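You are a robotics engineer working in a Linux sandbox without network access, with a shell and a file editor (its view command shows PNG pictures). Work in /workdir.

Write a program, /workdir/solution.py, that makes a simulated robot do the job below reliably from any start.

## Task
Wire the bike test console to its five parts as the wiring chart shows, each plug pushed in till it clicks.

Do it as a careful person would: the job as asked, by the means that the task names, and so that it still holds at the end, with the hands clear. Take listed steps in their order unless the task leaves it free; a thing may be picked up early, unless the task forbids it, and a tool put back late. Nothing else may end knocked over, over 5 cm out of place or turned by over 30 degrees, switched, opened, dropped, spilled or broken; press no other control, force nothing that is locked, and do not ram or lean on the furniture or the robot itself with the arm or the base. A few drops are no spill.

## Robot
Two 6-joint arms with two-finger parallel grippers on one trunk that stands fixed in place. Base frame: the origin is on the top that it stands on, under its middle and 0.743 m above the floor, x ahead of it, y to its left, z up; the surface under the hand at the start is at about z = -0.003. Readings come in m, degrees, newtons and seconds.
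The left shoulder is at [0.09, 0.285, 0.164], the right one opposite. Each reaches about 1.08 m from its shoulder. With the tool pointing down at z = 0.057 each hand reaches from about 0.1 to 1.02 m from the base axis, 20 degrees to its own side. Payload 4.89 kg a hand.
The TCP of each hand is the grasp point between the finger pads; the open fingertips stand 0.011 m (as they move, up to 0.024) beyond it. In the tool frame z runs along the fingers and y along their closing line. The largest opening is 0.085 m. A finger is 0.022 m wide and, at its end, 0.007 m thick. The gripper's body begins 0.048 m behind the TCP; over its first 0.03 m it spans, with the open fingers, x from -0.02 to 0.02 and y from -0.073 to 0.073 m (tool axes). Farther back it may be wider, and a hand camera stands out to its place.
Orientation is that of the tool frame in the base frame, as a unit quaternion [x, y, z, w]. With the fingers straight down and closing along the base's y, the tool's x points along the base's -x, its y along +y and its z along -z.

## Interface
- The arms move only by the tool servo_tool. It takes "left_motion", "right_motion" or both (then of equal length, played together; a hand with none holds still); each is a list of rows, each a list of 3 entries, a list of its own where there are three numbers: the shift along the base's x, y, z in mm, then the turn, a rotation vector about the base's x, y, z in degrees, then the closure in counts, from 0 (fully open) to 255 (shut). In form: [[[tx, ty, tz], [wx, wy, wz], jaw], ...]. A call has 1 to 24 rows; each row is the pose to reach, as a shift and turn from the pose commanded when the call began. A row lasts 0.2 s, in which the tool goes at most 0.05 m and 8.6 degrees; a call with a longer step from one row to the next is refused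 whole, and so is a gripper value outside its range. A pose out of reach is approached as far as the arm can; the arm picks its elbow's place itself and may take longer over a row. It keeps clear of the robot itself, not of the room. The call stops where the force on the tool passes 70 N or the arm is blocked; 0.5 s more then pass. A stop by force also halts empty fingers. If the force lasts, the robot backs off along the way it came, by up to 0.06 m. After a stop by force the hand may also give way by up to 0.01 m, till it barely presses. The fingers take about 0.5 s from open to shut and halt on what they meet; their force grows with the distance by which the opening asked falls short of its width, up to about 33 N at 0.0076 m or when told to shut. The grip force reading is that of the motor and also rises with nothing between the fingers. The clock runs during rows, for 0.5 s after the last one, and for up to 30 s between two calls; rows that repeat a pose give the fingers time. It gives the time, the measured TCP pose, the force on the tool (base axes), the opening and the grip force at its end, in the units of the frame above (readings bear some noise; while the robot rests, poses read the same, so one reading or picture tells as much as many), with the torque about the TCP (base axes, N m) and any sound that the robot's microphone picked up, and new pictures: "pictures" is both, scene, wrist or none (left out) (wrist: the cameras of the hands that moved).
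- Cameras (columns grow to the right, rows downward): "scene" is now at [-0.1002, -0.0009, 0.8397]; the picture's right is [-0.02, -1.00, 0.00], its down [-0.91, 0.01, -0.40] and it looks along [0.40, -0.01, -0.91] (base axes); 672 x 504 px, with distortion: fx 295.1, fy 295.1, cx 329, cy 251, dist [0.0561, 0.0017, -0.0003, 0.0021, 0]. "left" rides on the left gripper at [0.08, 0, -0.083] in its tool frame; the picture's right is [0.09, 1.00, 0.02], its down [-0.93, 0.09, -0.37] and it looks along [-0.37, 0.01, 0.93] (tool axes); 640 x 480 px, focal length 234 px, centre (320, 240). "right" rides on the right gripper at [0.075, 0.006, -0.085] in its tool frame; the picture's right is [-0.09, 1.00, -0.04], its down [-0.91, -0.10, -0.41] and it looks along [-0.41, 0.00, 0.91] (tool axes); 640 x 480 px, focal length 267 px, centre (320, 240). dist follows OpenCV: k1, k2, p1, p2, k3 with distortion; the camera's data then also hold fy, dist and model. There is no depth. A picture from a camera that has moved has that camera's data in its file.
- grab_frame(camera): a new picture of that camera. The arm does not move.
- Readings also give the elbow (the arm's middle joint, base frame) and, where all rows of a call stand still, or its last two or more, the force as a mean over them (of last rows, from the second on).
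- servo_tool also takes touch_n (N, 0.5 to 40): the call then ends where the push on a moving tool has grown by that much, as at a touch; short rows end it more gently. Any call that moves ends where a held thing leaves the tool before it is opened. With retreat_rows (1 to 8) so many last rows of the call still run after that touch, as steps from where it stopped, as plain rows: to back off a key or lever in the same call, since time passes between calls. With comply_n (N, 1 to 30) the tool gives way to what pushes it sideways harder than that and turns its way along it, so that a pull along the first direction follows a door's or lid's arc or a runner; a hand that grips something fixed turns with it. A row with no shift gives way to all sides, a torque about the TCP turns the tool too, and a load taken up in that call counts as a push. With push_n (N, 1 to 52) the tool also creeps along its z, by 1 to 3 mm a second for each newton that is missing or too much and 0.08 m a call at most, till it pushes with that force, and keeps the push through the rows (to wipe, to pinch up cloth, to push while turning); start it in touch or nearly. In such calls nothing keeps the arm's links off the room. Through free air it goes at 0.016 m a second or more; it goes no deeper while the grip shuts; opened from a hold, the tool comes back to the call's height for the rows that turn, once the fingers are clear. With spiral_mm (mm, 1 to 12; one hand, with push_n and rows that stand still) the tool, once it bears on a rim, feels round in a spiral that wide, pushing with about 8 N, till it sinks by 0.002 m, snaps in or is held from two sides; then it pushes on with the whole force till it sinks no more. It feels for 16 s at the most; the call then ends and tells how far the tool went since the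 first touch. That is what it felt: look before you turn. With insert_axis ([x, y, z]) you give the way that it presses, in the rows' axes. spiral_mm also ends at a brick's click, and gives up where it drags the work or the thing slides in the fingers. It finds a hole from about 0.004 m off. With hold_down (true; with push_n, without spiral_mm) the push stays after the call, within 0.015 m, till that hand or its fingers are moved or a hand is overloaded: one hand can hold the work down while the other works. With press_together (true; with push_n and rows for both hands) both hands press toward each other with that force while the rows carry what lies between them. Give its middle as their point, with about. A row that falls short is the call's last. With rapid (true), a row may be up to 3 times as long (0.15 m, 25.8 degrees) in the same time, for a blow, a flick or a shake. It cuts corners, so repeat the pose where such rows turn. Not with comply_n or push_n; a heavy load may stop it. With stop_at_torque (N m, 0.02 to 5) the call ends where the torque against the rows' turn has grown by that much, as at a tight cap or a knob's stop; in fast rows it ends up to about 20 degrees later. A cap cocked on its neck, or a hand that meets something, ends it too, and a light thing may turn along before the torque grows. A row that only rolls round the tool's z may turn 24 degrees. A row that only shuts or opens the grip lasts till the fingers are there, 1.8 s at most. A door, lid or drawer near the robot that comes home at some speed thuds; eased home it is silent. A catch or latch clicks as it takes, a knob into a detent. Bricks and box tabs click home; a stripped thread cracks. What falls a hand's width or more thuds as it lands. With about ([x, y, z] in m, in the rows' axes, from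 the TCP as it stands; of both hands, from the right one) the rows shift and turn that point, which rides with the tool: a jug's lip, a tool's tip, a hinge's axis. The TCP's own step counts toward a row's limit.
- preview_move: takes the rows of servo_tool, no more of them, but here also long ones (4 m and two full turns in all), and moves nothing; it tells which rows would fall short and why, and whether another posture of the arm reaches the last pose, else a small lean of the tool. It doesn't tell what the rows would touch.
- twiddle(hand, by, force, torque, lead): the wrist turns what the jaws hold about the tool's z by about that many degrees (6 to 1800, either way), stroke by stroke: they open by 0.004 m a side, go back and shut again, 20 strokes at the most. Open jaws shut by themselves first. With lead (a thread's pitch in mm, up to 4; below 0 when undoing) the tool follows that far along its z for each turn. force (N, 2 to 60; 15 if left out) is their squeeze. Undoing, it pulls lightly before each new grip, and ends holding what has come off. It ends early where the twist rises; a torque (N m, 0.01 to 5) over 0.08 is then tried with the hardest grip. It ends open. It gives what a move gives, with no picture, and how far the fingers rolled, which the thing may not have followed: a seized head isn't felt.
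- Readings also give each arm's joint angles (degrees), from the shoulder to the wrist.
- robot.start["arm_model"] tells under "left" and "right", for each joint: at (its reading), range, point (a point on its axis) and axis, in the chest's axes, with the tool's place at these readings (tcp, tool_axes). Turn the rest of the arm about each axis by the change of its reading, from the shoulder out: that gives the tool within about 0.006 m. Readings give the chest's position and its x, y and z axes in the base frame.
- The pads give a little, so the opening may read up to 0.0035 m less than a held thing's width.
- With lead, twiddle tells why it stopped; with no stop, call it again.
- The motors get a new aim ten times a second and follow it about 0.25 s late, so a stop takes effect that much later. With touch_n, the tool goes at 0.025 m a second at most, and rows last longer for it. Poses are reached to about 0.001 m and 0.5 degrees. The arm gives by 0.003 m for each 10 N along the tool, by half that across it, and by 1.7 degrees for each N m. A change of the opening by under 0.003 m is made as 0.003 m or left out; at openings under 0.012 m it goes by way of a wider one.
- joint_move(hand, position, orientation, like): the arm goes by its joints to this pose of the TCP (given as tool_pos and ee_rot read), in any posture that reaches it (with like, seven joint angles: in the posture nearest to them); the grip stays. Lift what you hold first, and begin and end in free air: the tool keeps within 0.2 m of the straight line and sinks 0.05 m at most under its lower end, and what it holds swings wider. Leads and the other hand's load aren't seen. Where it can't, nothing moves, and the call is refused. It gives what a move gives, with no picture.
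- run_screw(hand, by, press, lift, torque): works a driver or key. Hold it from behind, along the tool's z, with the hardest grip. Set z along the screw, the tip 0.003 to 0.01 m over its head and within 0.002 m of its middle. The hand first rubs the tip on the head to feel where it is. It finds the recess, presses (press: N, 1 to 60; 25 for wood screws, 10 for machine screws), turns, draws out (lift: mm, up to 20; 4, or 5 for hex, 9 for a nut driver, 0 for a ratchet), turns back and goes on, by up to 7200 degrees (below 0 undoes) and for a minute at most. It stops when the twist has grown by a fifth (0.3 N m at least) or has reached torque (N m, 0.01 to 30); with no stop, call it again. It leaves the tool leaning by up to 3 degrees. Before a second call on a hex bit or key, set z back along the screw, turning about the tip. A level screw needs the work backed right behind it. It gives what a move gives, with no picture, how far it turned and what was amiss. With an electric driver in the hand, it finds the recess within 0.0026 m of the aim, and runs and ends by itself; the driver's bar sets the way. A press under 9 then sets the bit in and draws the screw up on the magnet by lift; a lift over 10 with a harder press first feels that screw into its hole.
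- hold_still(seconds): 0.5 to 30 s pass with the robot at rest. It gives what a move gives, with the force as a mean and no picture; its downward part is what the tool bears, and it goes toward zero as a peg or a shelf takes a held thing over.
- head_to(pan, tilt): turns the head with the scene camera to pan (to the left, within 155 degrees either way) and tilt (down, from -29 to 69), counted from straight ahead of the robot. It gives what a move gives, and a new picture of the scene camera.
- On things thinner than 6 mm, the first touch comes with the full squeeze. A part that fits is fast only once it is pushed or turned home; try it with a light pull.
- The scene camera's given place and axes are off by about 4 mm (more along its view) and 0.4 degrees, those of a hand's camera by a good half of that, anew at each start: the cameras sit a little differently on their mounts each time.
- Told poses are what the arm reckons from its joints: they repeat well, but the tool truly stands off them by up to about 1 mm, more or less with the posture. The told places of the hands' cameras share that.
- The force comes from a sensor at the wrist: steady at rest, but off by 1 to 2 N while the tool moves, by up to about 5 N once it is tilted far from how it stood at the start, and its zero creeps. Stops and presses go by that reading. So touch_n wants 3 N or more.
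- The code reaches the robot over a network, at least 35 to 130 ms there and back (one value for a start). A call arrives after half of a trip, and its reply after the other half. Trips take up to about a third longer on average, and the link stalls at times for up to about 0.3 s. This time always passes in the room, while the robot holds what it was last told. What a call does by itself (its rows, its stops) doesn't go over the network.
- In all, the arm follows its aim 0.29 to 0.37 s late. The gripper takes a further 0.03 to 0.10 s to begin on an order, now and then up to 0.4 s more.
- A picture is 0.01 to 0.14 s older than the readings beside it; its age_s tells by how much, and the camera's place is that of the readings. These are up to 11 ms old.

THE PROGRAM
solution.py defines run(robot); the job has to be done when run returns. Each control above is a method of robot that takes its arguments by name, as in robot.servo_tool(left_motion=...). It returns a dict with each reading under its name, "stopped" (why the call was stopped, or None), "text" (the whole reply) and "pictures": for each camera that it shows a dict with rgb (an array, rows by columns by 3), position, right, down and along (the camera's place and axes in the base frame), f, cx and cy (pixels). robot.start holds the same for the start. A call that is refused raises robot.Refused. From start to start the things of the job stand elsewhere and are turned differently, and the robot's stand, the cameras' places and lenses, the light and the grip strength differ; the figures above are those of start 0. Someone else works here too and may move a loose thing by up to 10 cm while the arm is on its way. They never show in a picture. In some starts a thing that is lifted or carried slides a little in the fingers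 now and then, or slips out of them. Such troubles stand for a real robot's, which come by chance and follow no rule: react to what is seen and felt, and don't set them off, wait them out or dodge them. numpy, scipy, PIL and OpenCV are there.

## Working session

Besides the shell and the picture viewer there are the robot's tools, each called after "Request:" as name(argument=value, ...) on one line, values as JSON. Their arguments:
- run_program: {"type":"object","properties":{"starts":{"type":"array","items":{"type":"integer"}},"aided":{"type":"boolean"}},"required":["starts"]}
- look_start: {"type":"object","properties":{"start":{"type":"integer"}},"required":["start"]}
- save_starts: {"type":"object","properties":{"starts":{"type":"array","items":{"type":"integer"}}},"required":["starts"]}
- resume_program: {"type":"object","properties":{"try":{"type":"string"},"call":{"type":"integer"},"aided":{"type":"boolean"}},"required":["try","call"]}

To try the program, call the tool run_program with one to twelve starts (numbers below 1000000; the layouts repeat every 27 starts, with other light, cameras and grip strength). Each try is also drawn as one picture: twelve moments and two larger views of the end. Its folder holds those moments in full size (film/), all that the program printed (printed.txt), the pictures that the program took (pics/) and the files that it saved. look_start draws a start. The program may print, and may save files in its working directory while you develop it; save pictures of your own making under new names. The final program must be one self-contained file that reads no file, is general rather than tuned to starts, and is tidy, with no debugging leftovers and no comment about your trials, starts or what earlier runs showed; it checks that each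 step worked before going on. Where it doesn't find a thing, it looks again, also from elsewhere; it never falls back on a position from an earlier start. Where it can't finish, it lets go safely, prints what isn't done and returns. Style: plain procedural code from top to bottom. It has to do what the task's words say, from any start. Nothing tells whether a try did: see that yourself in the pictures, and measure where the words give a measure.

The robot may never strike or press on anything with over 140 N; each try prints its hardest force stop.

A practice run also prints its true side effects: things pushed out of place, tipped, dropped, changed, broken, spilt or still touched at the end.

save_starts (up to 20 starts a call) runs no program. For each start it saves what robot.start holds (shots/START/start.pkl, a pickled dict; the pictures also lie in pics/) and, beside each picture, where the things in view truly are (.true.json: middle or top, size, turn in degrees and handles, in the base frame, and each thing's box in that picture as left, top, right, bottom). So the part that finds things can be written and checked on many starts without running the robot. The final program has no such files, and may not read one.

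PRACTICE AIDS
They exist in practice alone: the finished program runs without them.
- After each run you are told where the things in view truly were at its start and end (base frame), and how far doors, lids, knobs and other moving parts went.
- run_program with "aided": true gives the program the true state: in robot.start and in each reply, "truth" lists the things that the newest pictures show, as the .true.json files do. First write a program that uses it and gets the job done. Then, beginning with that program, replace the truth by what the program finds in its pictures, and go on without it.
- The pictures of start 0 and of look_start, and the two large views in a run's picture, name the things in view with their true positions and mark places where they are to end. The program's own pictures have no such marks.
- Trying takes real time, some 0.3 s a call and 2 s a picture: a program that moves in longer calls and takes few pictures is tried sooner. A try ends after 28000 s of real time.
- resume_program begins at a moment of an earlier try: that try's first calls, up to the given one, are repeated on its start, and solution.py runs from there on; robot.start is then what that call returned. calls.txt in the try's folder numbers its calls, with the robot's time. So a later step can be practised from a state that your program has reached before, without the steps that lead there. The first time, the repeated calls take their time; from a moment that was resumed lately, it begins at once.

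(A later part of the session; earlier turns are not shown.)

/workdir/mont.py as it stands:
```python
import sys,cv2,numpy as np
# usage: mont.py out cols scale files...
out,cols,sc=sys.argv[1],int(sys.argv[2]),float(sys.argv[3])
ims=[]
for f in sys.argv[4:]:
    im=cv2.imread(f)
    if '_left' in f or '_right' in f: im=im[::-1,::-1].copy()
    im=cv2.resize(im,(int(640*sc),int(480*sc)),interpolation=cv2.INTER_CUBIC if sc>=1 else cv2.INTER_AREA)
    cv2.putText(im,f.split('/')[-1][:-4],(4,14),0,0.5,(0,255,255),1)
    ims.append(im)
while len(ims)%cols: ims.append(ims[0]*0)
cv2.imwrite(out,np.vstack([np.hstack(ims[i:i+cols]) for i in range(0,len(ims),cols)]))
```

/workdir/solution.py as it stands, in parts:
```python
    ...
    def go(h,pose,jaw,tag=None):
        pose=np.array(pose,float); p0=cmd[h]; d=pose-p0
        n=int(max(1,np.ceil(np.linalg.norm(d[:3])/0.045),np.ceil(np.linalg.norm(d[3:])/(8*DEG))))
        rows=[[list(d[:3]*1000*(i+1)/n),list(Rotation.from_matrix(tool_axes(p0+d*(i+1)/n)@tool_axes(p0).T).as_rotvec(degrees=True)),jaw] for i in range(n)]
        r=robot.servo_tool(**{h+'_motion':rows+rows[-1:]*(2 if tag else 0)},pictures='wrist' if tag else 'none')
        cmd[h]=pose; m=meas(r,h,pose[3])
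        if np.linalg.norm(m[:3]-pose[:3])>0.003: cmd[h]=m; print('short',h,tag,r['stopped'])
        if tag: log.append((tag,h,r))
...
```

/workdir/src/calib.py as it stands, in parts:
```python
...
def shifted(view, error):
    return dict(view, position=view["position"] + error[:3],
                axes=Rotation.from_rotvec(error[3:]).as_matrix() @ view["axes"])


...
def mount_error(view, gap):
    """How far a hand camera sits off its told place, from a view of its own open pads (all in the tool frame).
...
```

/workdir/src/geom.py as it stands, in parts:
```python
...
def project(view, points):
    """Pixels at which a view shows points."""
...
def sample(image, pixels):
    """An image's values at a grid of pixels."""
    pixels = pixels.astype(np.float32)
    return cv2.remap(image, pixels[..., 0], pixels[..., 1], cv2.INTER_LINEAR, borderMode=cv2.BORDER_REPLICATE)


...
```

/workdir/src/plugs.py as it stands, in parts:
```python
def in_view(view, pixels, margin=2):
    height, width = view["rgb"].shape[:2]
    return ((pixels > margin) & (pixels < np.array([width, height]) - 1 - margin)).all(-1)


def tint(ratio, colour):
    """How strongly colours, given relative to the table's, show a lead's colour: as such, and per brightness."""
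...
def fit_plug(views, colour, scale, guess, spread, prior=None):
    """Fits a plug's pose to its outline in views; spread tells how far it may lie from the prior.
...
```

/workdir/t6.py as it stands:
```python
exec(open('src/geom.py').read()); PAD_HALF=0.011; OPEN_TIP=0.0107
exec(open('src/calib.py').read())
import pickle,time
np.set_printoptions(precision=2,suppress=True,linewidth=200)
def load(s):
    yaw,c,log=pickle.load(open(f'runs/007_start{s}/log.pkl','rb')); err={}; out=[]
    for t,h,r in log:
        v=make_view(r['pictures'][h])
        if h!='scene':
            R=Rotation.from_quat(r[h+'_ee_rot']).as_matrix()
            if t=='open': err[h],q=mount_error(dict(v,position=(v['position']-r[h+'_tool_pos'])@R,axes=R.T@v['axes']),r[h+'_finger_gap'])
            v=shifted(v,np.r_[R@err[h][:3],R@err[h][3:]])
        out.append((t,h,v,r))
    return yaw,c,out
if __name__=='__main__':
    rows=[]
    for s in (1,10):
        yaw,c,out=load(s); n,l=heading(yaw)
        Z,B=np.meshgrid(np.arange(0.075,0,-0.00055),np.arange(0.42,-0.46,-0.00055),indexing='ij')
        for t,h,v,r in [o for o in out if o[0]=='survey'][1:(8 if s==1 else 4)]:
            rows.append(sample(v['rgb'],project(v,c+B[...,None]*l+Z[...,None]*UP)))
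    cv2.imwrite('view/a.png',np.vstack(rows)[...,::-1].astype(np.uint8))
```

```bash
cd /workdir && python3 mont.py view/a.png 2 1 runs/005_start0/pics/044_left.png runs/005_start0/pics/073_left.png runs/005_start0/pics/079_left.png runs/007_start0/pics/013_left.png; grep '>>' runs/005_start0/printed.txt | cut -c1-130 | head -45
```

```text
   >> 0 0 [-2.6  0.2 -0. ] [-0.7 -0.1 -0.1] [-0.03, -0.02, -0.02] stopped in row 6 (left hand): the force on the tool changed by a
   >> 1 0 [-2.8  1.1  0.5] [-0.4 -0.3 -0.4] [0.0, -0.02, -0.01] stopped in row 6 (left hand): the force on the tool changed by as 
   >> 2 0 [-2.7  2.2 -0.3] [-0.2 -0.5 -0.5] [0.03, 0.05, -0.02] stopped in row 7 (left hand): the force on the tool changed by as 
   >> 3 0 [-2.8  2.7 -0.6] [-0.5 -0.2  0. ] [0.0, 0.01, -0.02] stopped in row 7 (left hand): the force on the tool changed by as m
   >> -1 0 [-1.7 -1.3  0.6] [-0.2 -0.1 -0.1] [-0.01, -0.01, -0.03] stopped in row 7 (left hand): the force on the tool changed by 
   >> -2 0 [-1.7 -2.1  0.5] [-0.1 -0.   0. ] [0.01, 0.01, 0.02] stopped in row 7 (left hand): the force on the tool changed by as 
   >> -3 0 [-2.8 -3.3 -0.7] [-0.7 -0.   0. ] [-0.03, 0.02, 0.0] stopped in row 7 (left hand): the force on the tool changed by as 
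   >> 0 1 [-1.6 -0.6  1.2] [-0.4 -2.1 -0.4] [0.03, 0.04, -0.06] stopped in row 8 (left hand): the force on the tool changed by as 
   >> 0 2 [-2.6  0.9  1.4] [-0.1 -0.7 -0.1] [0.03, 0.03, -0.03] stopped in row 6 (left hand): the force on the tool changed by as 
   >> 0 3 [-2.5 -0.5  3. ] [-0.4 -0.8 -0.7] [0.04, 0.04, 0.0] stopped in row 7 (left hand): the force on the tool changed by as mu
   >> 0 -1 [-2.7  0.8 -0.7] [-0.5 -0.4 -0.3] [0.01, -0.01, -0.02] stopped in row 6 (left hand): the force on the tool changed by a
   >> 0 -2 [-2.9 -0.2 -2.1] [-0.2 -0.4 -0.2] [0.04, -0.01, 0.01] stopped in row 6 (left hand): the force on the tool changed by as
   >> 0 -3 [-2.8 -0.4 -3. ] [-0.5 -0.4  0.1] [0.0, 0.02, -0.03] stopped in row 6 (left hand): the force on the tool changed by as 
   >> -5.0 [-4.9 -0.4 -0.2] [0.1 0.1 0.1] [-0.04, 0.03, -0.01] ([0.378, 0.071, 0.036], 90) []
   >> -4.0 [-3.9 -0.1  0.9] [ 0.3 -0.4 -0.3] [0.03, 0.04, -0.04] ([0.379, 0.071, 0.037], 90) []
   >> -3.0 [-2.9  0.1  0.8] [ 0.2  0.  -0.4] [-0.04, 0.02, -0.03] ([0.38, 0.071, 0.037], 90) []
   >> -2.0 [-2.4 -0.1  0.4] [-1.1 -0.6 -0.4] [-0.04, 0.02, -0.04] ([0.381, 0.071, 0.037], 90) []
   >> -1.0 [-2.1 -0.3  0.5] [-3.1 -1.   0.5] [-0.05, 0.05, -0.06] ([0.381, 0.071, 0.037], 90) []
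   >> 0.0 [-1.9 -0.6  0.6] [-5.7 -2.1  1. ] [-0.07, 0.07, -0.07] ([0.381, 0.07, 0.037], 90) []
   >> 1.0 [ 0.1 -1.   1. ] [-5.5 -3.   3. ] [-0.1, -0.04, -0.12] ([0.383, 0.069, 0.037], 90) []
   >> 2.0 [ 0.7 -1.1  0.9] [-5.9 -1.7  3. ] [-0.04, 0.01, -0.06] ([0.384, 0.069, 0.037], 90) []
   >> 3.0 [ 1.1 -1.2  1. ] [-6.8 -1.3  3.3] [-0.04, 0.01, -0.06] ([0.384, 0.069, 0.037], 90) []
   >> 4.0 [ 1.6 -1.2  1. ] [-8.4 -1.6  3.9] [-0.04, 0.05, -0.07] ([0.384, 0.069, 0.037], 90) []
   >> 5.0 [ 4.2 -1.3  1.2] [-5.8 -2.3  3.4] [-0.06, -0.02, -0.08] ([0.387, 0.068, 0.037], 90) []
   >> 6.0 [ 4.2 -1.3  1.2] [-5.9 -2.3  3.4] [-0.07, -0.04, -0.08] ([0.387, 0.068, 0.037], 90) []
   >> 7.0 [ 4.8 -1.3  0.8] [-8.3 -1.6  4.2] [-0.06, 0.0, -0.08] ([0.387, 0.068, 0.037], 90) []
   >> 8.0 [ 5.2 -1.3  0.8] [-11.4  -1.9   4.8] [-0.05, 0.02, -0.07] ([0.388, 0.068, 0.037], 90) []
   >> 9.0 [ 5.4 -1.3  0.8] [-12.2  -2.    5.1] [-0.03, 0.08, -0.06] ([0.388, 0.068, 0.037], 90) []
   >> 10.0 [ 6.1 -1.1  0.8] [-14.3  -2.1   5.2] [-0.02, 0.12, -0.08] ([0.389, 0.068, 0.037], 90) []
   >> 11.0 [ 6.3 -1.1  0.8] [-15.6  -1.6   5.7] [-0.09, 0.14, -0.08] ([0.389, 0.068, 0.037], 90) []
   >> 12.0 [ 9.2 -1.4  1. ] [-11.3  -1.3   3.9] [-0.04, 0.04, -0.06] ([0.392, 0.068, 0.037], 90) ['heard: snap']
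   >> 13.0 [ 9.7 -1.4  1. ] [-11.6  -1.1   4. ] [-0.06, 0.05, -0.07] ([0.392, 0.067, 0.037], 90) []
   >> 14.0 [10.7 -1.6  1.2] [-13.6  -1.7   4.5] [0.0, 0.09, -0.02] ([0.393, 0.067, 0.037], 90) []
   >> 15.0 [10.7 -1.5  1.1] [-16.3  -1.9   4.9] [0.02, 0.09, 0.01] ([0.393, 0.067, 0.037], 90) []
   >> 16.0 [10.7 -1.5  1. ] [-19.9  -2.    5.8] [-0.02, 0.08, 0.03] ([0.393, 0.067, 0.037], 90) []
   >> 17.0 [10.7 -1.5  1.1] [-22.9  -2.5   6.2] [0.02, 0.12, 0.05] ([0.393, 0.067, 0.037], 90) []
   >> 18.0 [10.8 -1.6  0.8] [-26.8   0.3   6.9] [0.06, 0.17, 0.07] ([0.393, 0.067, 0.037], 90) []
   >> 19.0 [10.8 -1.6  0.6] [-29.   -0.1   7.8] [0.09, 0.27, 0.07] ([0.393, 0.067, 0.037], 90) []
   >> 20.0 [10.9 -1.6  0.5] [-31.6  -0.6   8.7] [0.09, 0.36, 0.08] ([0.393, 0.067, 0.037], 90) []
   >> 21.0 [10.9 -1.3  0.3] [-34.3  -1.4   9.6] [0.13, 0.43, 0.09] ([0.393, 0.067, 0.037], 90) []
   >> 22.0 [11.  -1.3  0.3] [-34.2  -1.1   9.5] [0.08, 0.44, 0.08] ([0.393, 0.067, 0.037], 90) []
   >> 23.0 [11.  -1.3  0. ] [-36.6  -1.8  10.3] [0.14, 0.6, 0.1] ([0.393, 0.067, 0.037], 90) []
```

View /workdir/view/a.png

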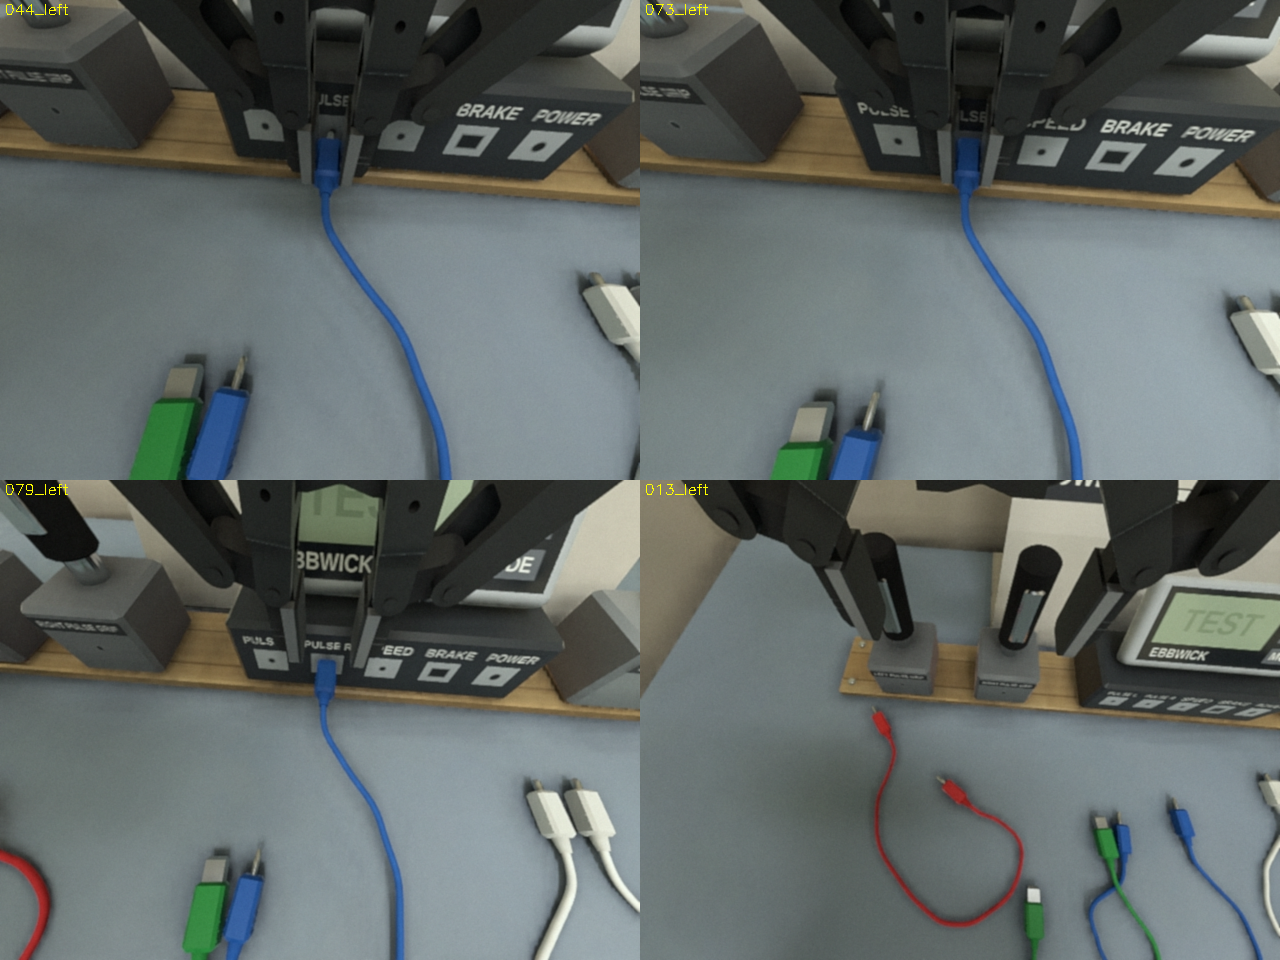

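```bash
cd /workdir && df -h . | tail -1 && python3 t7.py | grep -v '^  ' | cut -c1-110 && cp solution.py collect.py && sed -n '1,/^import re/p' runs/006_start0/solution.py > solution.py && cat >> solution.py <<'EOF'
def run(robot):
    S['r']=robot.start; z=np.array([0,0,1.])
    go(robot,'left',[0.3,0.18,0.62],ori(0))
    go(robot,'right',[0.4,-0.35,0.25],ori(0,15),jaw=200)
    go(robot,'right',[0.4,-0.35,0.22],ori(0,15))
    r=go(robot,'right',[0.25,-0.35,0.22],ori(0,15)); print('KEYS',[k for k in r if 'short' in k],[l for l in r['text'].split('\n') if 'short' in l])
    r=robot.servo_tool(right_motion=[[[30,0,0],[0,0,0],200]]*2); print('after +30',r['right_tool_pos'],r['stopped']); S['r']=r; S['cmd']['right']=None
    h='right'
    def show(r): print('   >>',[(t['centre'],t['yaw'],t['tilt']) for t in r['truth'] if t['name']=='blue plug'])
    a=np.array([np.cos(np.radians(-5)),np.sin(np.radians(-5)),0]); R=ori(-5,0)
    g=np.array([0.275,0.053,-0.003])-0.007*a
    go(robot,h,[0.36,-0.1,0.25],R,jaw=255)
    go(robot,h,g+0.2*z,R)
    show(go(robot,h,g+0.045*z,R,pictures='wrist'))
    go(robot,h,g+0.0355*z,R,step=0.003)
    go(robot,h,g+0.0355*z+[0,-0.02,0],R,step=0.004)
    r=go(robot,h,g+0.08*z,R,pictures='wrist'); show(r)
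    t=min([t for t in r['truth'] if t['name']=='blue plug'],key=lambda t:t['centre'][1])
    y=t['yaw']+90; y=(y+90)%180-90; a=np.array([np.cos(np.radians(y)),np.sin(np.radians(y)),0]); R=ori(y,0)
    g=np.array([*t['centre'][:2],-0.003])-0.05*a
    go(robot,h,g+0.06*z,R,jaw=190,pictures='wrist')
    go(robot,h,g+0.0243*z,R,step=0.008)
    go(robot,h,g+0.0243*z,R,jaw=255)
    for dz in (0.015,0.03,0.05): show(go(robot,h,g+(0.0243+dz)*z,R,step=0.008,pictures='wrist'))
    show(go(robot,h,g+0.04*z,R,step=0.008,pictures='wrist'))
    show(go(robot,h,g+0.04*z+[0,-0.04,0],R,step=0.008,pictures='wrist'))
    go(robot,h,g+0.026*z+[0,-0.04,0],R,step=0.008)
    go(robot,h,g+0.026*z+[0,-0.04,0],R,jaw=200)
    show(go(robot,h,g+0.1*z+[0.05,-0.04,0],R,pictures='wrist'))
EOF
```

```text
/dev/vda        252G  1.6G   80G   2% /
0 left 0.88 [-6.02 -6.38 36.56 39.66] 0.5 1.002 25 [0.89 0.94 0.98] rms 0.33 0.8
0 right 0.88 [-6.17 -5.65 37.43 40.53] 0.37 1.002 25 [0.86 0.96 0.99] rms 0.27 0.8
1 left 0.86 [-9.51  9.77 34.85 40.85] 0.55 1.003 27 [0.93 0.97 0.98] rms 0.12 1.0
1 right 0.86 [-10.59  10.43  35.41  41.41] 0.53 1.002 28 [0.9  0.94 0.98] rms 0.2 1.0
4 left 0.88 [-3.37  0.96 38.63 39.63] 0.24 1.002 27 [0.83 0.92 0.99] rms 0.22 0.9
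4 right 0.87 [-4.38  0.98 40.04 41.04] 0.28 1.0 24 [0.85 0.95 0.99] rms 0.23 0.8
5 left 0.87 [-7.55 11.28 32.41 39.51] -0.13 1.0 26 [0.94 0.96 0.99] rms 0.2 0.9
5 right 0.87 [-5.88 11.4  32.57 39.67] -0.1 1.002 27 [0.95 0.96 0.98] rms 0.2 0.9
8 left 0.86 [-5.03  1.64 39.47 41.47] 0.22 1.004 24 [0.93 0.95 0.99] rms 0.14 0.9
8 right 0.85 [-6.    1.82 38.8  40.8 ] 0.29 1.001 27 [0.95 0.96 0.98] rms 0.14 1.0
10 left 0.83 [-10.65  -1.8   40.69  41.69] 0.21 1.004 25 [0.88 0.94 0.99] rms 0.34 1.0
10 right 0.83 [-10.4   -1.96  41.43  42.43] 0.25 1.002 28 [0.9  0.95 0.98] rms 0.17 1.1
```

Request:
run_program(starts=[0], aided=true)

```text
start 0: the program ran to its end; ended at 37 s after 22 calls; force stops 0; side effects: none; picture: runs/008_start0/film.png
truly, at the start (base frame, m): red lead middle [0.278, 0.323, -0.001]; red plug middle [0.428, 0.386, 0.003], turned -64.0 degrees; red plug middle [0.335, 0.306, 0.003], turned -47.0 degrees; blue lead middle [0.164, 0.104, 0.001]; blue plug middle [0.268, 0.125, 0.003], turned -104.0 degrees; blue plug middle [0.275, 0.053, 0.003], turned -95.0 degrees; yellow lead middle [0.173, -0.257, -0.001]; yellow plug middle [0.31, -0.249, 0.004], turned -59.0 degrees; yellow plug middle [0.248, -0.307, 0.003], turned -107.0 degrees; green lead middle [0.125, 0.201, 0.0]; green plug middle [0.211, 0.237, 0.003], turned -100.0 degrees; green plug middle [0.266, 0.146, 0.004], turned -94.0 degrees; white lead middle [0.179, -0.064, -0.001]; white plug middle [0.291, -0.071, 0.003], turned -98.0 degrees; white plug middle [0.288, -0.098, 0.003], turned -104.0 degrees; wiring chart middle [0.591, -0.013, 0.211], turned -101.0 degrees
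truly, at the end (base frame, m): red lead middle [0.278, 0.323, -0.001]; red plug middle [0.428, 0.386, 0.003], turned -64.0 degrees; red plug middle [0.335, 0.306, 0.003], turned -47.0 degrees; blue lead middle [0.167, 0.094, 0.001]; blue plug middle [0.268, 0.125, 0.003], turned -105.0 degrees; blue plug middle [0.274, -0.019, 0.003], turned -124.0 degrees; yellow lead middle [0.173, -0.257, -0.001]; yellow plug middle [0.31, -0.249, 0.004], turned -59.0 degrees; yellow plug middle [0.248, -0.307, 0.003], turned -107.0 degrees; green lead middle [0.125, 0.2, 0.0]; green plug middle [0.211, 0.237, 0.003], turned -100.0 degrees; green plug middle [0.266, 0.146, 0.004], turned -95.0 degrees; white lead middle [0.179, -0.064, -0.001]; white plug middle [0.291, -0.071, 0.003], turned -98.0 degrees; white plug middle [0.288, -0.098, 0.003], turned -104.0 degrees; wiring chart middle [0.591, -0.013, 0.211], turned -101.0 degrees
ight [ 0.36 -0.1   0.25] err [-0.4  0.2 -0.4] [-0.3  0.   0.4] None F [0.0, 0.0, 0.2] 0.0 26.5 12.2 []
right [0.268  0.0536 0.197 ] err [-0.6  0.1 -0.1] [-0.3  0.   0.4] None F [-0.6, -0.4, -0.2] 0.0 27.0 14.0 []
right [0.268  0.0536 0.042 ] err [-0.8  0.3  0. ] [-0.3  0.   0.4] None F [-0.8, 0.4, -0.1] 0.0 26.4 15.7 []
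   >> [([0.268, 0.125, 0.003], -104.0, 90), ([0.275, 0.053, 0.003], -95.0, 90)]
right [0.268  0.0536 0.0325] err [-0.4  0.4  1.4] [-0.2  0.   0.4] None F [-0.2, -0.2, 2.8] 0.0 23.6 17.3 []
right [0.268  0.0336 0.0325] err [-0.2  1.2  1.5] [0.  0.  0.4] None F [0.1, 2.5, 5.3] 0.0 23.8 19.2 []
right [0.268  0.0536 0.077 ] err [-0.5 -0.2  0.3] [-0.3  0.   0.4] None F [0.0, 0.2, -0.3] 0.0 26.8 20.4 []
   >> [([0.268, 0.125, 0.003], -104.0, 90), ([0.276, 0.036, 0.003], -103.0, 90)]
right [0.2273 0.0472 0.057 ] err [-0.5  0.1  0.1] [-0.3  0.   0.3] None F [-0.4, 0.6, -0.3] 0.0221 0.0 21.7 []
right [0.2273 0.0472 0.0213] err [0.1 0.5 2.2] [-0.3  0.2  0.3] None F [-0.4, -0.5, 6.9] 0.0224 1.0 23.6 []
right [0.2273 0.0472 0.0213] err [-0.1 -0.3  2.6] [-0.4  0.3  0.3] None F [-0.6, -3.0, 7.5] 0.0029 33.1 24.9 []
right [0.2273 0.0472 0.0363] err [-0.1 -0.1 -0.4] [-0.3  0.2  0.3] None F [0.0, -0.3, 0.0] 0.0029 32.8 26.1 []
   >> [([0.268, 0.125, 0.003], -104.0, 90), ([0.277, 0.03, 0.008], -117.0, 79)]
right [0.2273 0.0472 0.0513] err [ 0.  -0.  -0.4] [-0.3  0.2  0.3] None F [-0.5, 0.1, -0.3] 0.0029 32.6 27.4 []
   >> [([0.268, 0.125, 0.003], -104.0, 90), ([0.277, 0.032, 0.02], -122.0, 75)]
right [0.2273 0.0472 0.0713] err [-0.1 -0.1 -0.1] [-0.3  0.2  0.3] None F [0.0, -0.3, -0.6] 0.0029 33.1 28.9 []
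   >> [([0.268, 0.125, 0.003], -104.0, 90), ([0.277, 0.033, 0.04], -123.0, 75)]
right [0.2273 0.0472 0.037 ] err [0.  0.1 0. ] [-0.3  0.2  0.3] None F [-0.5, -0.1, -0.6] 0.0029 33.4 30.7 []
   >> [([0.268, 0.125, 0.003], -104.0, 90), ([0.276, 0.031, 0.007], -119.0, 77)]
right [0.2273 0.0072 0.037 ] err [-0.3  0.1 -0.3] [-0.3  0.2  0.3] None F [-0.3, 0.2, -0.2] 0.0029 32.7 32.6 []
   >> [([0.268, 0.125, 0.003], -105.0, 90), ([0.276, -0.01, 0.007], -119.0, 77)]
right [0.2273 0.0072 0.023 ] err [0.  0.4 1.3] [-0.3  0.3  0.3] None F [0.0, 0.1, 3.7] 0.0029 32.5 33.9 []
right [0.2273 0.0072 0.023 ] err [0.1 0.7 1.2] [-0.3  0.3  0.1] None F [0.5, 0.5, 3.4] 0.0179 0.0 35.2 []
right [0.2773 0.0072 0.097 ] err [-0.5 -0.   0.4] [-0.3  0.3  0.3] None F [0.1, -0.2, -0.5] 0.0179 0.0 36.7 []
   >> [([0.268, 0.125, 0.003], -105.0, 90), ([0.274, -0.019, 0.003], -124.0, 90)]
```

```bash
cd /workdir && sed -n 4,7p runs/008_start0/printed.txt | cut -c1-600; python3 mont.py view/a.png 3 0.7 $(ls runs/008_start0/pics/0[012]*right.png | sed -n '3,8p'); python3 - <<'EOF'
import json,glob
for s in range(14):
    t=json.load(open(glob.glob(f'shots/{s}/pics/*scene.true.json')[0]))
    t=t if isinstance(t,list) else list(t.values())[0]
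    print(s,sorted({(x['name'][0],)+tuple(round(v*1000) for v in x['size']) for x in t if 'plug' in x['name']}))
EOF
```

```text
right [ 0.25 -0.35  0.22] err [-0.1  0.2  0.1] [ 0.2 -0.1 -0.1] None F [-0.3, -0.5, -0.5] 0.0189 0.1 8.8 []
KEYS [] []
after +30 [0.2804, -0.3499, 0.2202] None
right [ 0.36 -0.1   0.25] err [-0.4  0.2 -0.4] [-0.3  0.   0.4] None F [0.0, 0.0, 0.2] 0.0 26.5 12.2 []Traceback (most recent call last):
  File "<stdin>", line 5, in <module>
TypeError: 'float' object is not iterable
```

View /workdir/view/a.png

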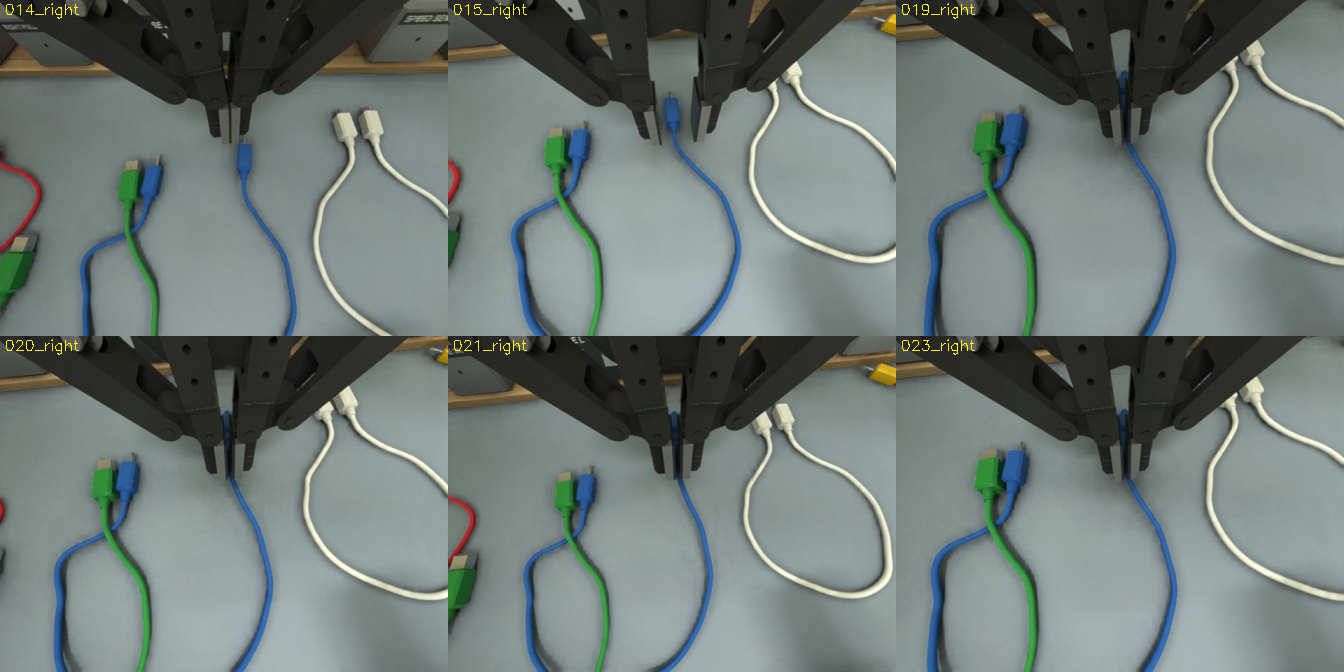

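```bash
mkdir -p /workdir/parts && cd /workdir/parts && cat > 10_geom.py <<'EOF'
"""Wires the bike test console to its five parts.

The head camera finds the rail, reads the chart and spots the plugs. The hand cameras measure sockets and plugs.
Each plug is then taken by its sides, carried to its socket and pushed in till it clicks.
"""
import re

import cv2
import numpy as np
from scipy import ndimage
from scipy.optimize import least_squares
from scipy.spatial.transform import Rotation

MM = 0.001
DEG = np.pi / 180
UP = np.array([0.0, 0.0, 1.0])
HANDS = ("left", "right")
SIDE = {"left": 1, "right": -1}

# The gripper
FINGERS_DOWN = np.diag([-1.0, 1.0, -1.0])
PAD_HALF, PAD_THICK, OPEN_TIP, SHUT_TIP = 11 * MM, 7.5 * MM, 10.7 * MM, 24 * MM
WIDE = 85 * MM
GAPS, COUNTS = np.array([0, 11.2, 18.4, 28.5, 35.2, 52.5, 85]) * MM, [255, 220, 200, 170, 150, 100, 0]

# The leads
KINDS = {"red": "jack", "blue": "jack", "yellow": "jack", "green": "block", "white": "barrel"}
HUES = {"red": (28, 32, 0.9), "yellow": (82, 29, 0.85), "green": (155, 42, 0.55), "blue": (240, 42, 0.55)}
BODY, HEIGHT = 29 * MM, 13.5 * MM
SHAPES = {"jack": {"width": 13.5 * MM, "nose": 14 * MM}, "barrel": {"width": 13.5 * MM, "nose": 9.5 * MM},
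          "block": {"width": 16.5 * MM, "nose": 13 * MM}}
SLACK_SPAN = 0.37

# The rig: sockets 0 to 4 are the console's ports in the order of the chart's rows, 5 to 9 those of their parts
SOCKET_KINDS = ["jack", "jack", "jack", "block", "barrel"] * 2
SOCKET_PLACES = np.array([0.083, 0.0415, 0, -0.0415, -0.083, 0.33, 0.21, -0.19, -0.28, -0.375])
PORT_PITCH, SOCKET_HEIGHT = 42 * MM, 41.2 * MM


# ---------------------------------------------------------------- geometry

def heading(yaw):
    """The level unit vectors ahead and to the left for a yaw."""
    return np.array([np.cos(yaw), np.sin(yaw), 0.0]), np.array([-np.sin(yaw), np.cos(yaw), 0.0])


def attitude(yaw, pitch=0.0, roll=0.0):
    """The axes (ahead, left, up) of a body that is turned, rolled and pitched nose up."""
    return Rotation.from_euler("ZXY", [yaw, roll, -pitch]).as_matrix()


def wrap(angle):
    return (angle + np.pi) % (2 * np.pi) - np.pi


def placed(pose, points):
    """Points of a body in the base frame. A pose is [x, y, z, yaw, pitch, roll]; a hand's pitch is called lean."""
    return pose[:3] + np.asarray(points) @ attitude(*pose[3:]).T


def local(pose, points):
    return (np.asarray(points) - pose[:3]) @ attitude(*pose[3:])


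def nudged(pose, ahead=0.0, left=0.0, up=0.0):
    return np.r_[pose[:3] + attitude(pose[3]) @ [ahead, left, up], pose[3:]]


def tool_axes(pose):
    return attitude(*pose[3:]) @ FINGERS_DOWN


def distance(first, second):
    return np.linalg.norm(first[:2] - second[:2])


# ---------------------------------------------------------------- arms

def measured(job, hand, near_yaw=0.0):
    axes = Rotation.from_quat(job["reply"][hand + "_ee_rot"]).as_matrix()
    yaw, roll, pitch = Rotation.from_matrix(axes @ FINGERS_DOWN).as_euler("ZXY")
    return np.r_[job["reply"][hand + "_tool_pos"], near_yaw + wrap(yaw - near_yaw), -pitch, roll]


def force(job, hand):
    return np.array(job["reply"][hand + "_contact_force"])


def finger_gap(job, hand):
    return job["reply"][hand + "_finger_gap"]


def path_through(start, poses, pace, turn=7.5 * DEG):
    path = []
    for pose in poses:
        change = pose - start
        count = int(np.ceil(max(0.5, np.linalg.norm(change[:3]) / pace, np.linalg.norm(change[3:]) / turn)))
        path += [start + change * (i + 1) / count for i in range(count)]
        start = pose
    return path


def motion(job, hand, path):
    start = job["aim"][hand]
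    jaw = int(round(np.interp(job["gap"][hand], GAPS, COUNTS)))
    turns = [Rotation.from_matrix(tool_axes(pose) @ tool_axes(start).T).as_rotvec(degrees=True) for pose in path]
    return {hand + "_motion": [[((pose[:3] - start[:3]) / MM).tolist(), turn.tolist(), jaw]
                               for pose, turn in zip(path, turns)]}


def move(job, hand, poses, pace=45 * MM, look=False, pressing=False, **options):
    """Moves a hand through poses, pace being the way for each row. Tells whether it got there."""
    path = path_through(job["aim"][hand], poses, pace)
    path += path[-1:] * look
    while path:
        part, path = path[:24], path[24:]
        pictures = "wrist" if look and not path else "none"
        job["reply"] = job["robot"].servo_tool(**motion(job, hand, part), pictures=pictures, **options)
        job["aim"][hand] = part[-1]
        now = measured(job, hand, part[-1][3])
        if job["reply"]["stopped"] or (not pressing and np.linalg.norm(now[:3] - part[-1][:3]) > 6 * MM):
            job["aim"][hand] = now
            return False
    return True


def set_gap(job, hand, gap):
    job["gap"][hand] = gap
    move(job, hand, [job["aim"][hand]], pressing=True)


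def in_reach(job, hand, poses):
    path = poses[:1] + path_through(poses[0], poses[1:], 0.08, 60 * DEG)
    return not job["robot"].preview_move(**motion(job, hand, path[:24])).get(hand + " hand would fall short")


def hand_points(gap):
    """Points all over a hand (ahead, left, up): pads, links, body, the box before it and the camera behind it."""
    half = gap / 2 / MM
    boxes = [(-11, 11, half + 8, -23, 15), (-17, 17, half + 30, 17, 48), (-20, 20, 70, 48, 100),
             (-37, 37, 30, 100, 250), (33, 57, 20, 85, 125), (-100, -40, 35, 82, 125)]
    grids = [np.meshgrid(np.linspace(back, front, 4), np.linspace(-side, side, 7), np.linspace(low, high, 5))
             for back, front, side, low, high in boxes]
    return np.vstack([np.stack(grid, -1).reshape(-1, 3) for grid in grids]) * MM


def clear_of_rig(job, poses, gap, margin=3 * MM):
    """Whether a hand at these poses keeps off the rail, what stands on it, the seated plugs and the chart."""
    points = hand_points(gap)
    behind, left, height = local(job["rail"], np.vstack([placed(pose, points) for pose in poses])).T
    blocks = [(-0.011, 0, 0.45, 0.016), (0, 0, 0.11, 0.072), (0.085, 0, 0.3, 0.2), (0.14, 0, 0.3, 0.45)]
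    blocks += [(0.015 + 0.009 * i, 0, 0.1, 0.105 + 0.011 * i) for i in range(6)]
    blocks += [(0, place, 0.038, 0.072) for place in SOCKET_PLACES[5:]]
    blocks += [(0.02, place, 0.018, 0.175) for place in SOCKET_PLACES[5:7]]
    blocks += [(0.008, place, 0.04, 0.127) for place in SOCKET_PLACES[7:]]
    blocks += [(-0.045, SOCKET_PLACES[socket], 0.008, 0.049) for socket in job["seated"]]
    return not any(((behind > front - margin) & (np.abs(left - middle) < half + margin) & (height < top + margin)).any()
                   for front, middle, half, top in blocks)


def at_least(pose, z):
    return np.r_[pose[:2], max(pose[2], z), pose[3:]]


def fly(job, hand, pose, look=False):
    """Takes an empty hand to a pose, over whatever stands between."""
    start = job["aim"][hand]
    for height in (0, 0.12, 0.17, 0.23):
        way = [at_least(end, job["rail"][2] + height) for end in (start, pose)]
        if clear_of_rig(job, path_through(way[0], way[1:], 15 * MM), max(job["gap"][hand], finger_gap(job, hand)), 0.01):
            break
    return move(job, hand, way + [pose], look=look)


def park(job, hand):
    """Takes a hand up, out of the head camera's view and the other arm's way."""
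    start, rest = job["aim"][hand], np.array([0.3, 0.18 * SIDE[hand], 0.62, 0, 0, 0])
    if not np.allclose(start, rest):
        move(job, hand, [at_least(start, 0.2), rest])


EOF
cat > 20_cam.py <<'EOF'
# ---------------------------------------------------------------- cameras

def make_view(picture):
    axes = np.array([picture["right"], picture["down"], picture["along"]], float).T
    return {"rgb": np.asarray(picture["rgb"], np.float32), "position": np.array(picture["position"], float),
            "axes": Rotation.from_matrix(axes).as_matrix(),
            "focal": np.array([picture["f"], picture.get("fy", picture["f"])], float),
            "centre": np.array([picture["cx"], picture["cy"]], float) - 0.5,
            "dist": np.array(picture.get("dist", np.zeros(5)), float)}


EOF
python3 - <<'EOF'
import re
g=open('../src/geom.py').read(); c=open('../src/calib.py').read(); p=open('../src/plugs.py').read()
def fn(src,name): return re.search(r'^def %s\(.*?(?=^def |\Z)'%name,src,re.S|re.M).group(0).rstrip()+'\n\n\n'
with open('20_cam.py','a') as f:
    f.write(fn(g,'project')+fn(p,'in_view')+fn(g,'sample')+fn(c,'pad_outline')+fn(c,'shifted')+fn(c,'edge_normals')+fn(c,'mount_error'))
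    f.write('''def seen_from(view, origin, axes):
    """A view, told in another frame."""
    return dict(view, position=(view["position"] - origin) @ axes, axes=axes.T @ view["axes"])


def hand_view(job, hand):
    """What a hand's camera sees now, with the error of its mount taken out."""
    if hand not in (job["reply"].get("pictures") or {}):
        job["reply"] = dict(job["reply"], pictures=job["robot"].grab_frame(camera=hand)["pictures"])
    view = make_view(job["reply"]["pictures"][hand])
    view["table"] = np.median(view["rgb"][:140:4, 120:-120:4], (0, 1))
    return shifted(view, (job["mount"][hand].reshape(2, 3) @ tool_axes(measured(job, hand)).T).ravel())


def calibrate(job, hand):
    """Finds how a hand's camera sits on its mount, with the table as the pads' backdrop."""
    job["gap"][hand], fits = WIDE, []
    for left, yaw in ((0.1, 0), (0.0, 60), (-0.05, -60)):
        fly(job, hand, on_rail(job, -0.17, left * SIDE[hand], 0.085, yaw * DEG), look=True)
        pose = measured(job, hand)
        fits.append(mount_error(seen_from(hand_view(job, hand), pose[:3], tool_axes(pose)), finger_gap(job, hand)))
        if fits[-1][1] > 0.7:
            break
    job["mount"][hand], share = max(fits, key=lambda fit: fit[1])
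    return share > 0.45


''')
open('41_fit.py','w').write(fn(p,'plug_solids')+fn(p,'plug_outline')+fn(p,'plug_edges')+fn(p,'fit_plug'))
open('tint.txt','w').write(fn(p,'tint'))
EOF
cat > 30_rig.py <<'EOF'
# ---------------------------------------------------------------- the rig and the chart

def on_rail(job, behind, left, height, yaw=0.0, lean=0.0):
    """A pose told from the table under the console's middle port."""
    return np.r_[placed(job["rail"], [behind, left, height]), job["rail"][3] + yaw, lean, 0]


def rail_in(view):
    """The rail's rough pose in a view of the head camera, by its wood between the grey boxes, and how well it fits."""
    step = 4 * MM
    far, across = np.meshgrid(np.arange(0.25, 0.7, step), np.arange(-0.75, 0.75, step), indexing="ij")
    a, b = np.meshgrid(np.arange(-12, 13) * step, np.arange(-125, 126) * step, indexing="ij")
    from_part = np.abs(b[..., None] - 1.015 * SOCKET_PLACES[5:]).min(-1)
    patches = [(a > -0.01) & (a < 0.002) & (np.abs(b) < 0.42),
               (a > 0) & (((b > 0.115) & (b < 0.17)) | ((b > 0.265) & (b < 0.295)) | ((b < -0.115) & (b > -0.155))),
               (a < -0.014) & (a > -0.03) & (np.abs(b) < 0.42), (a > -0.01) & (np.abs(b) > 0.45),
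               (a > 0.01) & ((np.abs(b) < 0.1) | (from_part < 0.028))]
    fits = []
    for yaw in np.arange(-28, 28.1, 0.5) * DEG:
        ahead, left = heading(yaw)
        points = far[..., None] * ahead + across[..., None] * left
        level = np.log(sample(view["rgb"], project(view, points)) + 8)
        edge, gaps, front, ends, boxes = (cv2.filter2D(level[..., 0] - level[..., 2], -1, patch / patch.sum())
                                          for patch in patches)
        score = edge - np.maximum(front, boxes) + gaps - np.maximum(boxes, ends)
        fits.append((np.r_[points.reshape(-1, 3)[score.argmax()] - 7 * MM * ahead, yaw, 0, 0], score.max()))
    return max(fits, key=lambda fit: fit[1])


def chart_in(job, view):
    """The leads' colours in the order of the chart's rows, or None if the chart can't be made out."""
    height, left = np.meshgrid(np.arange(0.5, 0.16, -2 * MM), np.arange(-0.16, 0.16, 2 * MM), indexing="ij")
    rgb = sample(view["rgb"], project(view, placed(job["rail"], np.stack([0.085 + 0.4 * height, left, height], -1))))
    ratio = (rgb + 4) / (np.percentile(rgb, 75, (0, 1)) + 4)
    rows = {}
    for colour in HUES:
        bars = ndimage.median_filter(tint(ratio, colour)[1], (1, 35)).max(1)
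        if bars.max() < 0.3:
            return None
        rows[colour] = ndimage.gaussian_filter1d(bars, 1.5).argmax()
    order = sorted(rows, key=rows.get) + ["white"]
    return order if [KINDS[colour] for colour in order] == SOCKET_KINDS[:5] else None


def find_rig(job):
    """Finds the rail and reads the chart, turning the head till both are seen."""
    for pan, tilt in ((0, 58), (12, 50), (-12, 50), (0, 66)):
        view = make_view(job["robot"].head_to(pan=pan, tilt=tilt)["pictures"]["scene"])
        job["rail"], score = rail_in(view)
        order = chart_in(job, view) if score > 0.25 else None
        if order:
            job["colours"] = order * 2
            return True
    return False


def ports_in(job, views):
    """The rough place of the console's middle port, by the row of five light plates."""
    height, left = np.meshgrid(np.arange(-0.005, 0.08, MM), np.arange(-0.135, 0.135, MM), indexing="ij")
    z, y = np.meshgrid(np.arange(-18, 14), np.arange(-102, 103), indexing="ij")
    plates = ((np.abs(z) < 10) & (np.abs((y + 20.5) % 41 - 20.5) < 12)).astype(np.float32)
    fits = []
    for behind in np.arange(-0.024, 0.025, 2 * MM):
        points = placed(job["rail"], np.stack([np.full_like(left, behind), left, height], -1))
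        image = np.mean([np.log(sample(view["rgb"], project(view, points)).mean(2) + 5) for view in views], 0)
        _, score, _, (column, row) = cv2.minMaxLoc(cv2.matchTemplate(image, plates, cv2.TM_CCOEFF_NORMED))
        fits.append((score, points[row + 18, column + 102]))
    return max(fits, key=lambda fit: fit[0])[1]


def hole_in(view, near, yaw, kind, reach):
    """Where a view shows a socket's hole on the upright face through near, or None."""
    offsets = np.arange(-reach - 11 * MM, reach + 11 * MM, MM / 4)
    points = near + offsets[:, None, None] * UP + offsets[None, :, None] * heading(yaw)[1]
    if not in_view(view, project(view, near), 15):
        return None
    image = sample(view["rgb"], project(view, points)).mean(2)
    z, y = np.meshgrid(*[np.arange(-40, 41) / 4] * 2, indexing="ij")
    rim = {"jack": np.hypot(y, z) - 2.1, "barrel": np.hypot(y, z) - 3.1,
           "block": np.maximum(np.abs(y) - 6.3, np.abs(z) - 4.4)}[kind].astype(np.float32)
    inner, outer = (cv2.matchTemplate(image, (ring / ring.sum()).astype(np.float32), cv2.TM_CCORR)
                    for ring in ((rim < 0) & (rim > -2), (rim > 0.2) & (rim < 2.2)))
    match = cv2.matchTemplate(image, np.tanh(rim / 0.8), cv2.TM_CCOEFF_NORMED, mask=(rim < 3).astype(np.float32))
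    _, score, _, (column, row) = cv2.minMaxLoc(np.nan_to_num(match, posinf=0, neginf=0) * (inner < 0.9 * outer))
    return points[row + 40, column + 40] if score > 0.75 else None


def socket_row(model):
    """The ten sockets for a model: the middle port's place, the rail's yaw and each socket's own offset."""
    return placed(model[:4], model[4:].reshape(10, 3) + SOCKET_PLACES[:, None] * [0, 1, 0])


def fit_sockets(job, hand):
    """Fits the row of sockets to the holes in a hand's views of them. Tells whether the console was made out."""
    views = job["surveys"][hand]
    model = np.r_[ports_in(job, views[:3]), job["rail"][3], np.zeros(30)]
    for count, reach in ((5, 4 * MM), (10, 10 * MM), (10, 2 * MM)):
        near = socket_row(model)
        holes = [(view, i, hole_in(view, near[i], model[3], SOCKET_KINDS[i], reach))
                 for view in views for i in range(count)]
        holes = [(view, i, project(view, hole)) for view, i, hole in holes if hole is not None]
        if len(holes) < 8:
            return False

        def misfit(guess):
            sockets = socket_row(guess)
            off = [(project(view, sockets[i]) - pixel) / 0.4 for view, i, pixel in holes]
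            return np.r_[np.concatenate(off), guess[4:] / np.tile([0.3 * MM, 3 * MM, 0.3 * MM], 10)]

        model = least_squares(misfit, model, loss="soft_l1", x_scale=MM).x
    sockets = job["sockets"][hand] = socket_row(model)
    job["sighted"][hand] = {i for view, i, _ in holes if distance(view["position"], sockets[i]) < 0.24}
    job["scale"] = distance(sockets[0], sockets[4]) / (4 * PORT_PITCH)
    job["table"][hand] = model[2] - SOCKET_HEIGHT * job["scale"]
    job["rail"] = np.r_[model[:2], job["table"][hand], model[3], 0, 0]
    return True


def survey(job, hand, stations):
    """Looks at the sockets from stations (left, yaw, lean) along the rail and measures them anew."""
    job["gap"][hand] = 5 * MM
    for left, yaw, lean in stations:
        fly(job, hand, on_rail(job, -0.045 if lean else -0.07, left, 0.125, yaw * DEG, lean * DEG), look=True)
        job["surveys"][hand].append(hand_view(job, hand))
    return fit_sockets(job, hand)


def prepare(job, hand):
    """Lets a hand measure the sockets for itself, as the two arms reckon a little differently."""
    side = SIDE[hand]
    for spread in (0.12, 0.08):
        job["mount"][hand], job["surveys"][hand] = np.zeros(6), []
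        stations = [(-spread * side, 0, 15), (0, 0, 15), (spread * side, 0, 15), (0.24 * side, 20 * side, 0)]
        if calibrate(job, hand) and survey(job, hand, stations):
            break
    park(job, hand)


def sight_socket(job, hand, socket):
    """Makes sure that a hand has seen a socket from near by."""
    inward = -np.sign(SOCKET_PLACES[socket]) or 1
    for aside, yaw in ((0.07, 0), (0.11, -15), (0.03, 15)):
        if socket not in job["sighted"][hand]:
            survey(job, hand, [(SOCKET_PLACES[socket] + aside * inward, yaw * inward, 0)])
    return socket in job["sighted"][hand]


EOF
(echo '# ---------------------------------------------------------------- finding plugs'; echo; cat tint.txt; cat <<'EOF'
def table_map(job, view, centre, half, step):
    """The leads as seen from above, on a level grid round centre: rows run ahead, columns to the left."""
    ahead, left = heading(job["rail"][3])
    a, b = (np.arange(-size, size, step) for size in half)
    points = centre + a[:, None, None] * ahead + b[None, :, None] * left
    behind, aside, _ = np.moveaxis(local(job["rail"], points), -1, 0)
    x, y = points[..., 0], np.abs(points[..., 1])
    robot = (x < 0.1) | ((x < 0.14) & ((y < 0.06) | (y > 0.2))) | ((x < 0.185) & (y > 0.27))
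    pixels = project(view, points)
    seen = in_view(view, pixels) & ~robot & ((behind < -0.012) | (np.abs(aside) > 0.46)) & (np.abs(aside) < 0.68)
    if "table" in view:
        seen &= pixels[..., 1] < 360
    rgb = sample(view["rgb"], pixels)
    usual = np.median(rgb[seen], 0) if seen.any() else np.full(3, 128.0)
    ratio = (rgb + 4) / (usual + 4)
    plain = seen & (np.ptp(ratio, axis=2) < 0.25 * ratio.mean(2)) & (ratio.mean(2) > 0.55)
    coarse = max(1, round(3 * MM / step))
    backdrop = cv2.medianBlur(np.where(plain[..., None], rgb, usual)[::coarse, ::coarse].astype(np.uint8), 21)
    ratio = (rgb + 4) / (cv2.resize(cv2.blur(backdrop.astype(np.float32), (5, 5)), rgb.shape[1::-1]) + 4.5)
    cover = {colour: (tint(ratio, colour)[1] * seen).astype(np.float32) for colour in KINDS}
    cover["white"] *= 1 - cv2.dilate(np.maximum(cover["red"], cover["yellow"]), np.ones((3, 3)))
    return {"corner": points[0, 0], "axes": np.array([left, ahead]).T / step, "step": step, "points": points,
            "seen": seen, "cover": cover, "view": view}


def on_map(ground, layer, points):
    """A map layer's values under points of any shape."""
    cells = (np.asarray(points) - ground["corner"]) @ ground["axes"]
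    return ndimage.map_coordinates(layer, [cells[..., 1], cells[..., 0]], order=1, mode="nearest")


def plug_spots(ground, colour, scale):
    """The places on a map that look like a plug of a colour, best first, as (score, pose)."""
    cover, step = ground["cover"][colour], ground["step"]
    stride = max(1, round(2 * MM / step))
    thick = cv2.GaussianBlur(cover, (0, 0), 4 * MM / step)[::stride, ::stride].ravel()
    order = np.argsort(-thick)[:900]
    centres = ground["points"][::stride, ::stride].reshape(-1, 3)[order[thick[order] > 0.5]]
    half = SHAPES[KINDS[colour]]["width"] / 2 / MM
    patches = [(1.0, np.linspace(-11, 11, 6), [2.5 - half, 0, half - 2.5]), (0.3, [-19, -23, -27], [0]),
               (-0.5, np.linspace(-12, 12, 5), [-half - 5, half + 5]), (-0.4, [20, 24, 28], [-4, 0, 4]),
               (-0.3, [-21, -26], [-8, 8])]
    probes = np.array([[x, y, 0, weight / len(xs) / len(ys)] for weight, xs, ys in patches for x in xs for y in ys])
    yaws = np.arange(-180, 180, 7.5) * DEG
    turned = np.array([probes[:, :3] @ attitude(yaw).T for yaw in yaws]) * MM * scale
    scores = on_map(ground, cover, centres[:, None, None] + turned) @ probes[:, 3] / 1.3
    spots = []
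    while scores.size and scores.max() > 0.42 and len(spots) < 5:
        i, j = np.unravel_index(scores.argmax(), scores.shape)
        spots.append((scores[i, j], np.r_[centres[i], yaws[j], 0, 0]))
        apart = np.abs(local(spots[-1][1], centres))
        scores[(apart[:, 0] < 28 * MM) & (apart[:, 1] < 10 * MM)] = 0
    return spots


EOF
) > 40_map.py
cat > 42_find.py <<'EOF'
def plug_size(job, colour, measure):
    return SHAPES[KINDS[colour]][measure] * job["scale"]


def look_down(job, hand, place):
    """Maps the table round a place with a hand's camera right above it, and measures the plugs that lie there."""
    job["gap"][hand] = WIDE
    poses = [nudged(np.r_[place[:2], job["table"][hand], job["rail"][3], -10 * DEG, 0], ahead=0.05, up=height)
             for height in (0.14, 0.18, 0.22)]
    fly(job, hand, next((pose for pose in poses if clear_of_rig(job, [pose], WIDE, 0.012)), poses[-1]), look=True)
    centre = np.r_[place[:2], job["table"][hand] + HEIGHT * job["scale"] / 2]
    ground = table_map(job, hand_view(job, hand), centre, (0.14, 0.24), MM)
    ground["plugs"] = []
    for colour in KINDS:
        for score, spot in plug_spots(ground, colour, job["scale"]):
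            plug = {"colour": colour, "pose": spot, "share": 0.0}
            for turn in (0, 15, -15, 180) if distance(spot, place) < 0.13 else ():
                pose, (share,) = fit_plug([ground["view"]], colour, job["scale"], spot + [0, 0, 0, turn * DEG, 0, 0],
                                          (10, 10, 0.7, 15, 3, 2))
                if share > plug["share"]:
                    plug.update(pose=pose, share=share)
                if share > 0.75 or score + share < 0.75:
                    break
            if plug["share"] > 0.5 or score > 0.7:
                ground["plugs"].append(plug)
    return ground


def follow_cord(ground, colour, start):
    """Poses along a lead's cord, backward from a pose on it, as far as it can be followed."""
    bends = np.arange(-35, 36, 5) * DEG
    trail, unseen = [start], 0
    while len(trail) < 26 and unseen < 2:
        ways = np.array([heading(trail[-1][3] + bend)[0] for bend in bends])
        probes = trail[-1][:3] - ways[:, None] * np.linspace(3, 12, 7)[:, None] * MM
        cover = ndimage.gaussian_filter1d(on_map(ground, ground["cover"][colour], probes).mean(1), 1, mode="constant")
        best = (cover - 0.05 * np.abs(bends)).argmax()
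        unseen = unseen + 1 if cover[best] < 0.3 else 0
        trail.append(np.r_[trail[-1][:3] - 5 * MM * ways[best], trail[-1][3] + bends[best], 0, 0])
    return trail[:len(trail) - unseen]


EOF
cat > 50_plan.py <<'EOF'
# ---------------------------------------------------------------- planning holds

def clutter(job, ground, plug):
    """For each cell of a map, how high the things there stand, leaving out one plug."""
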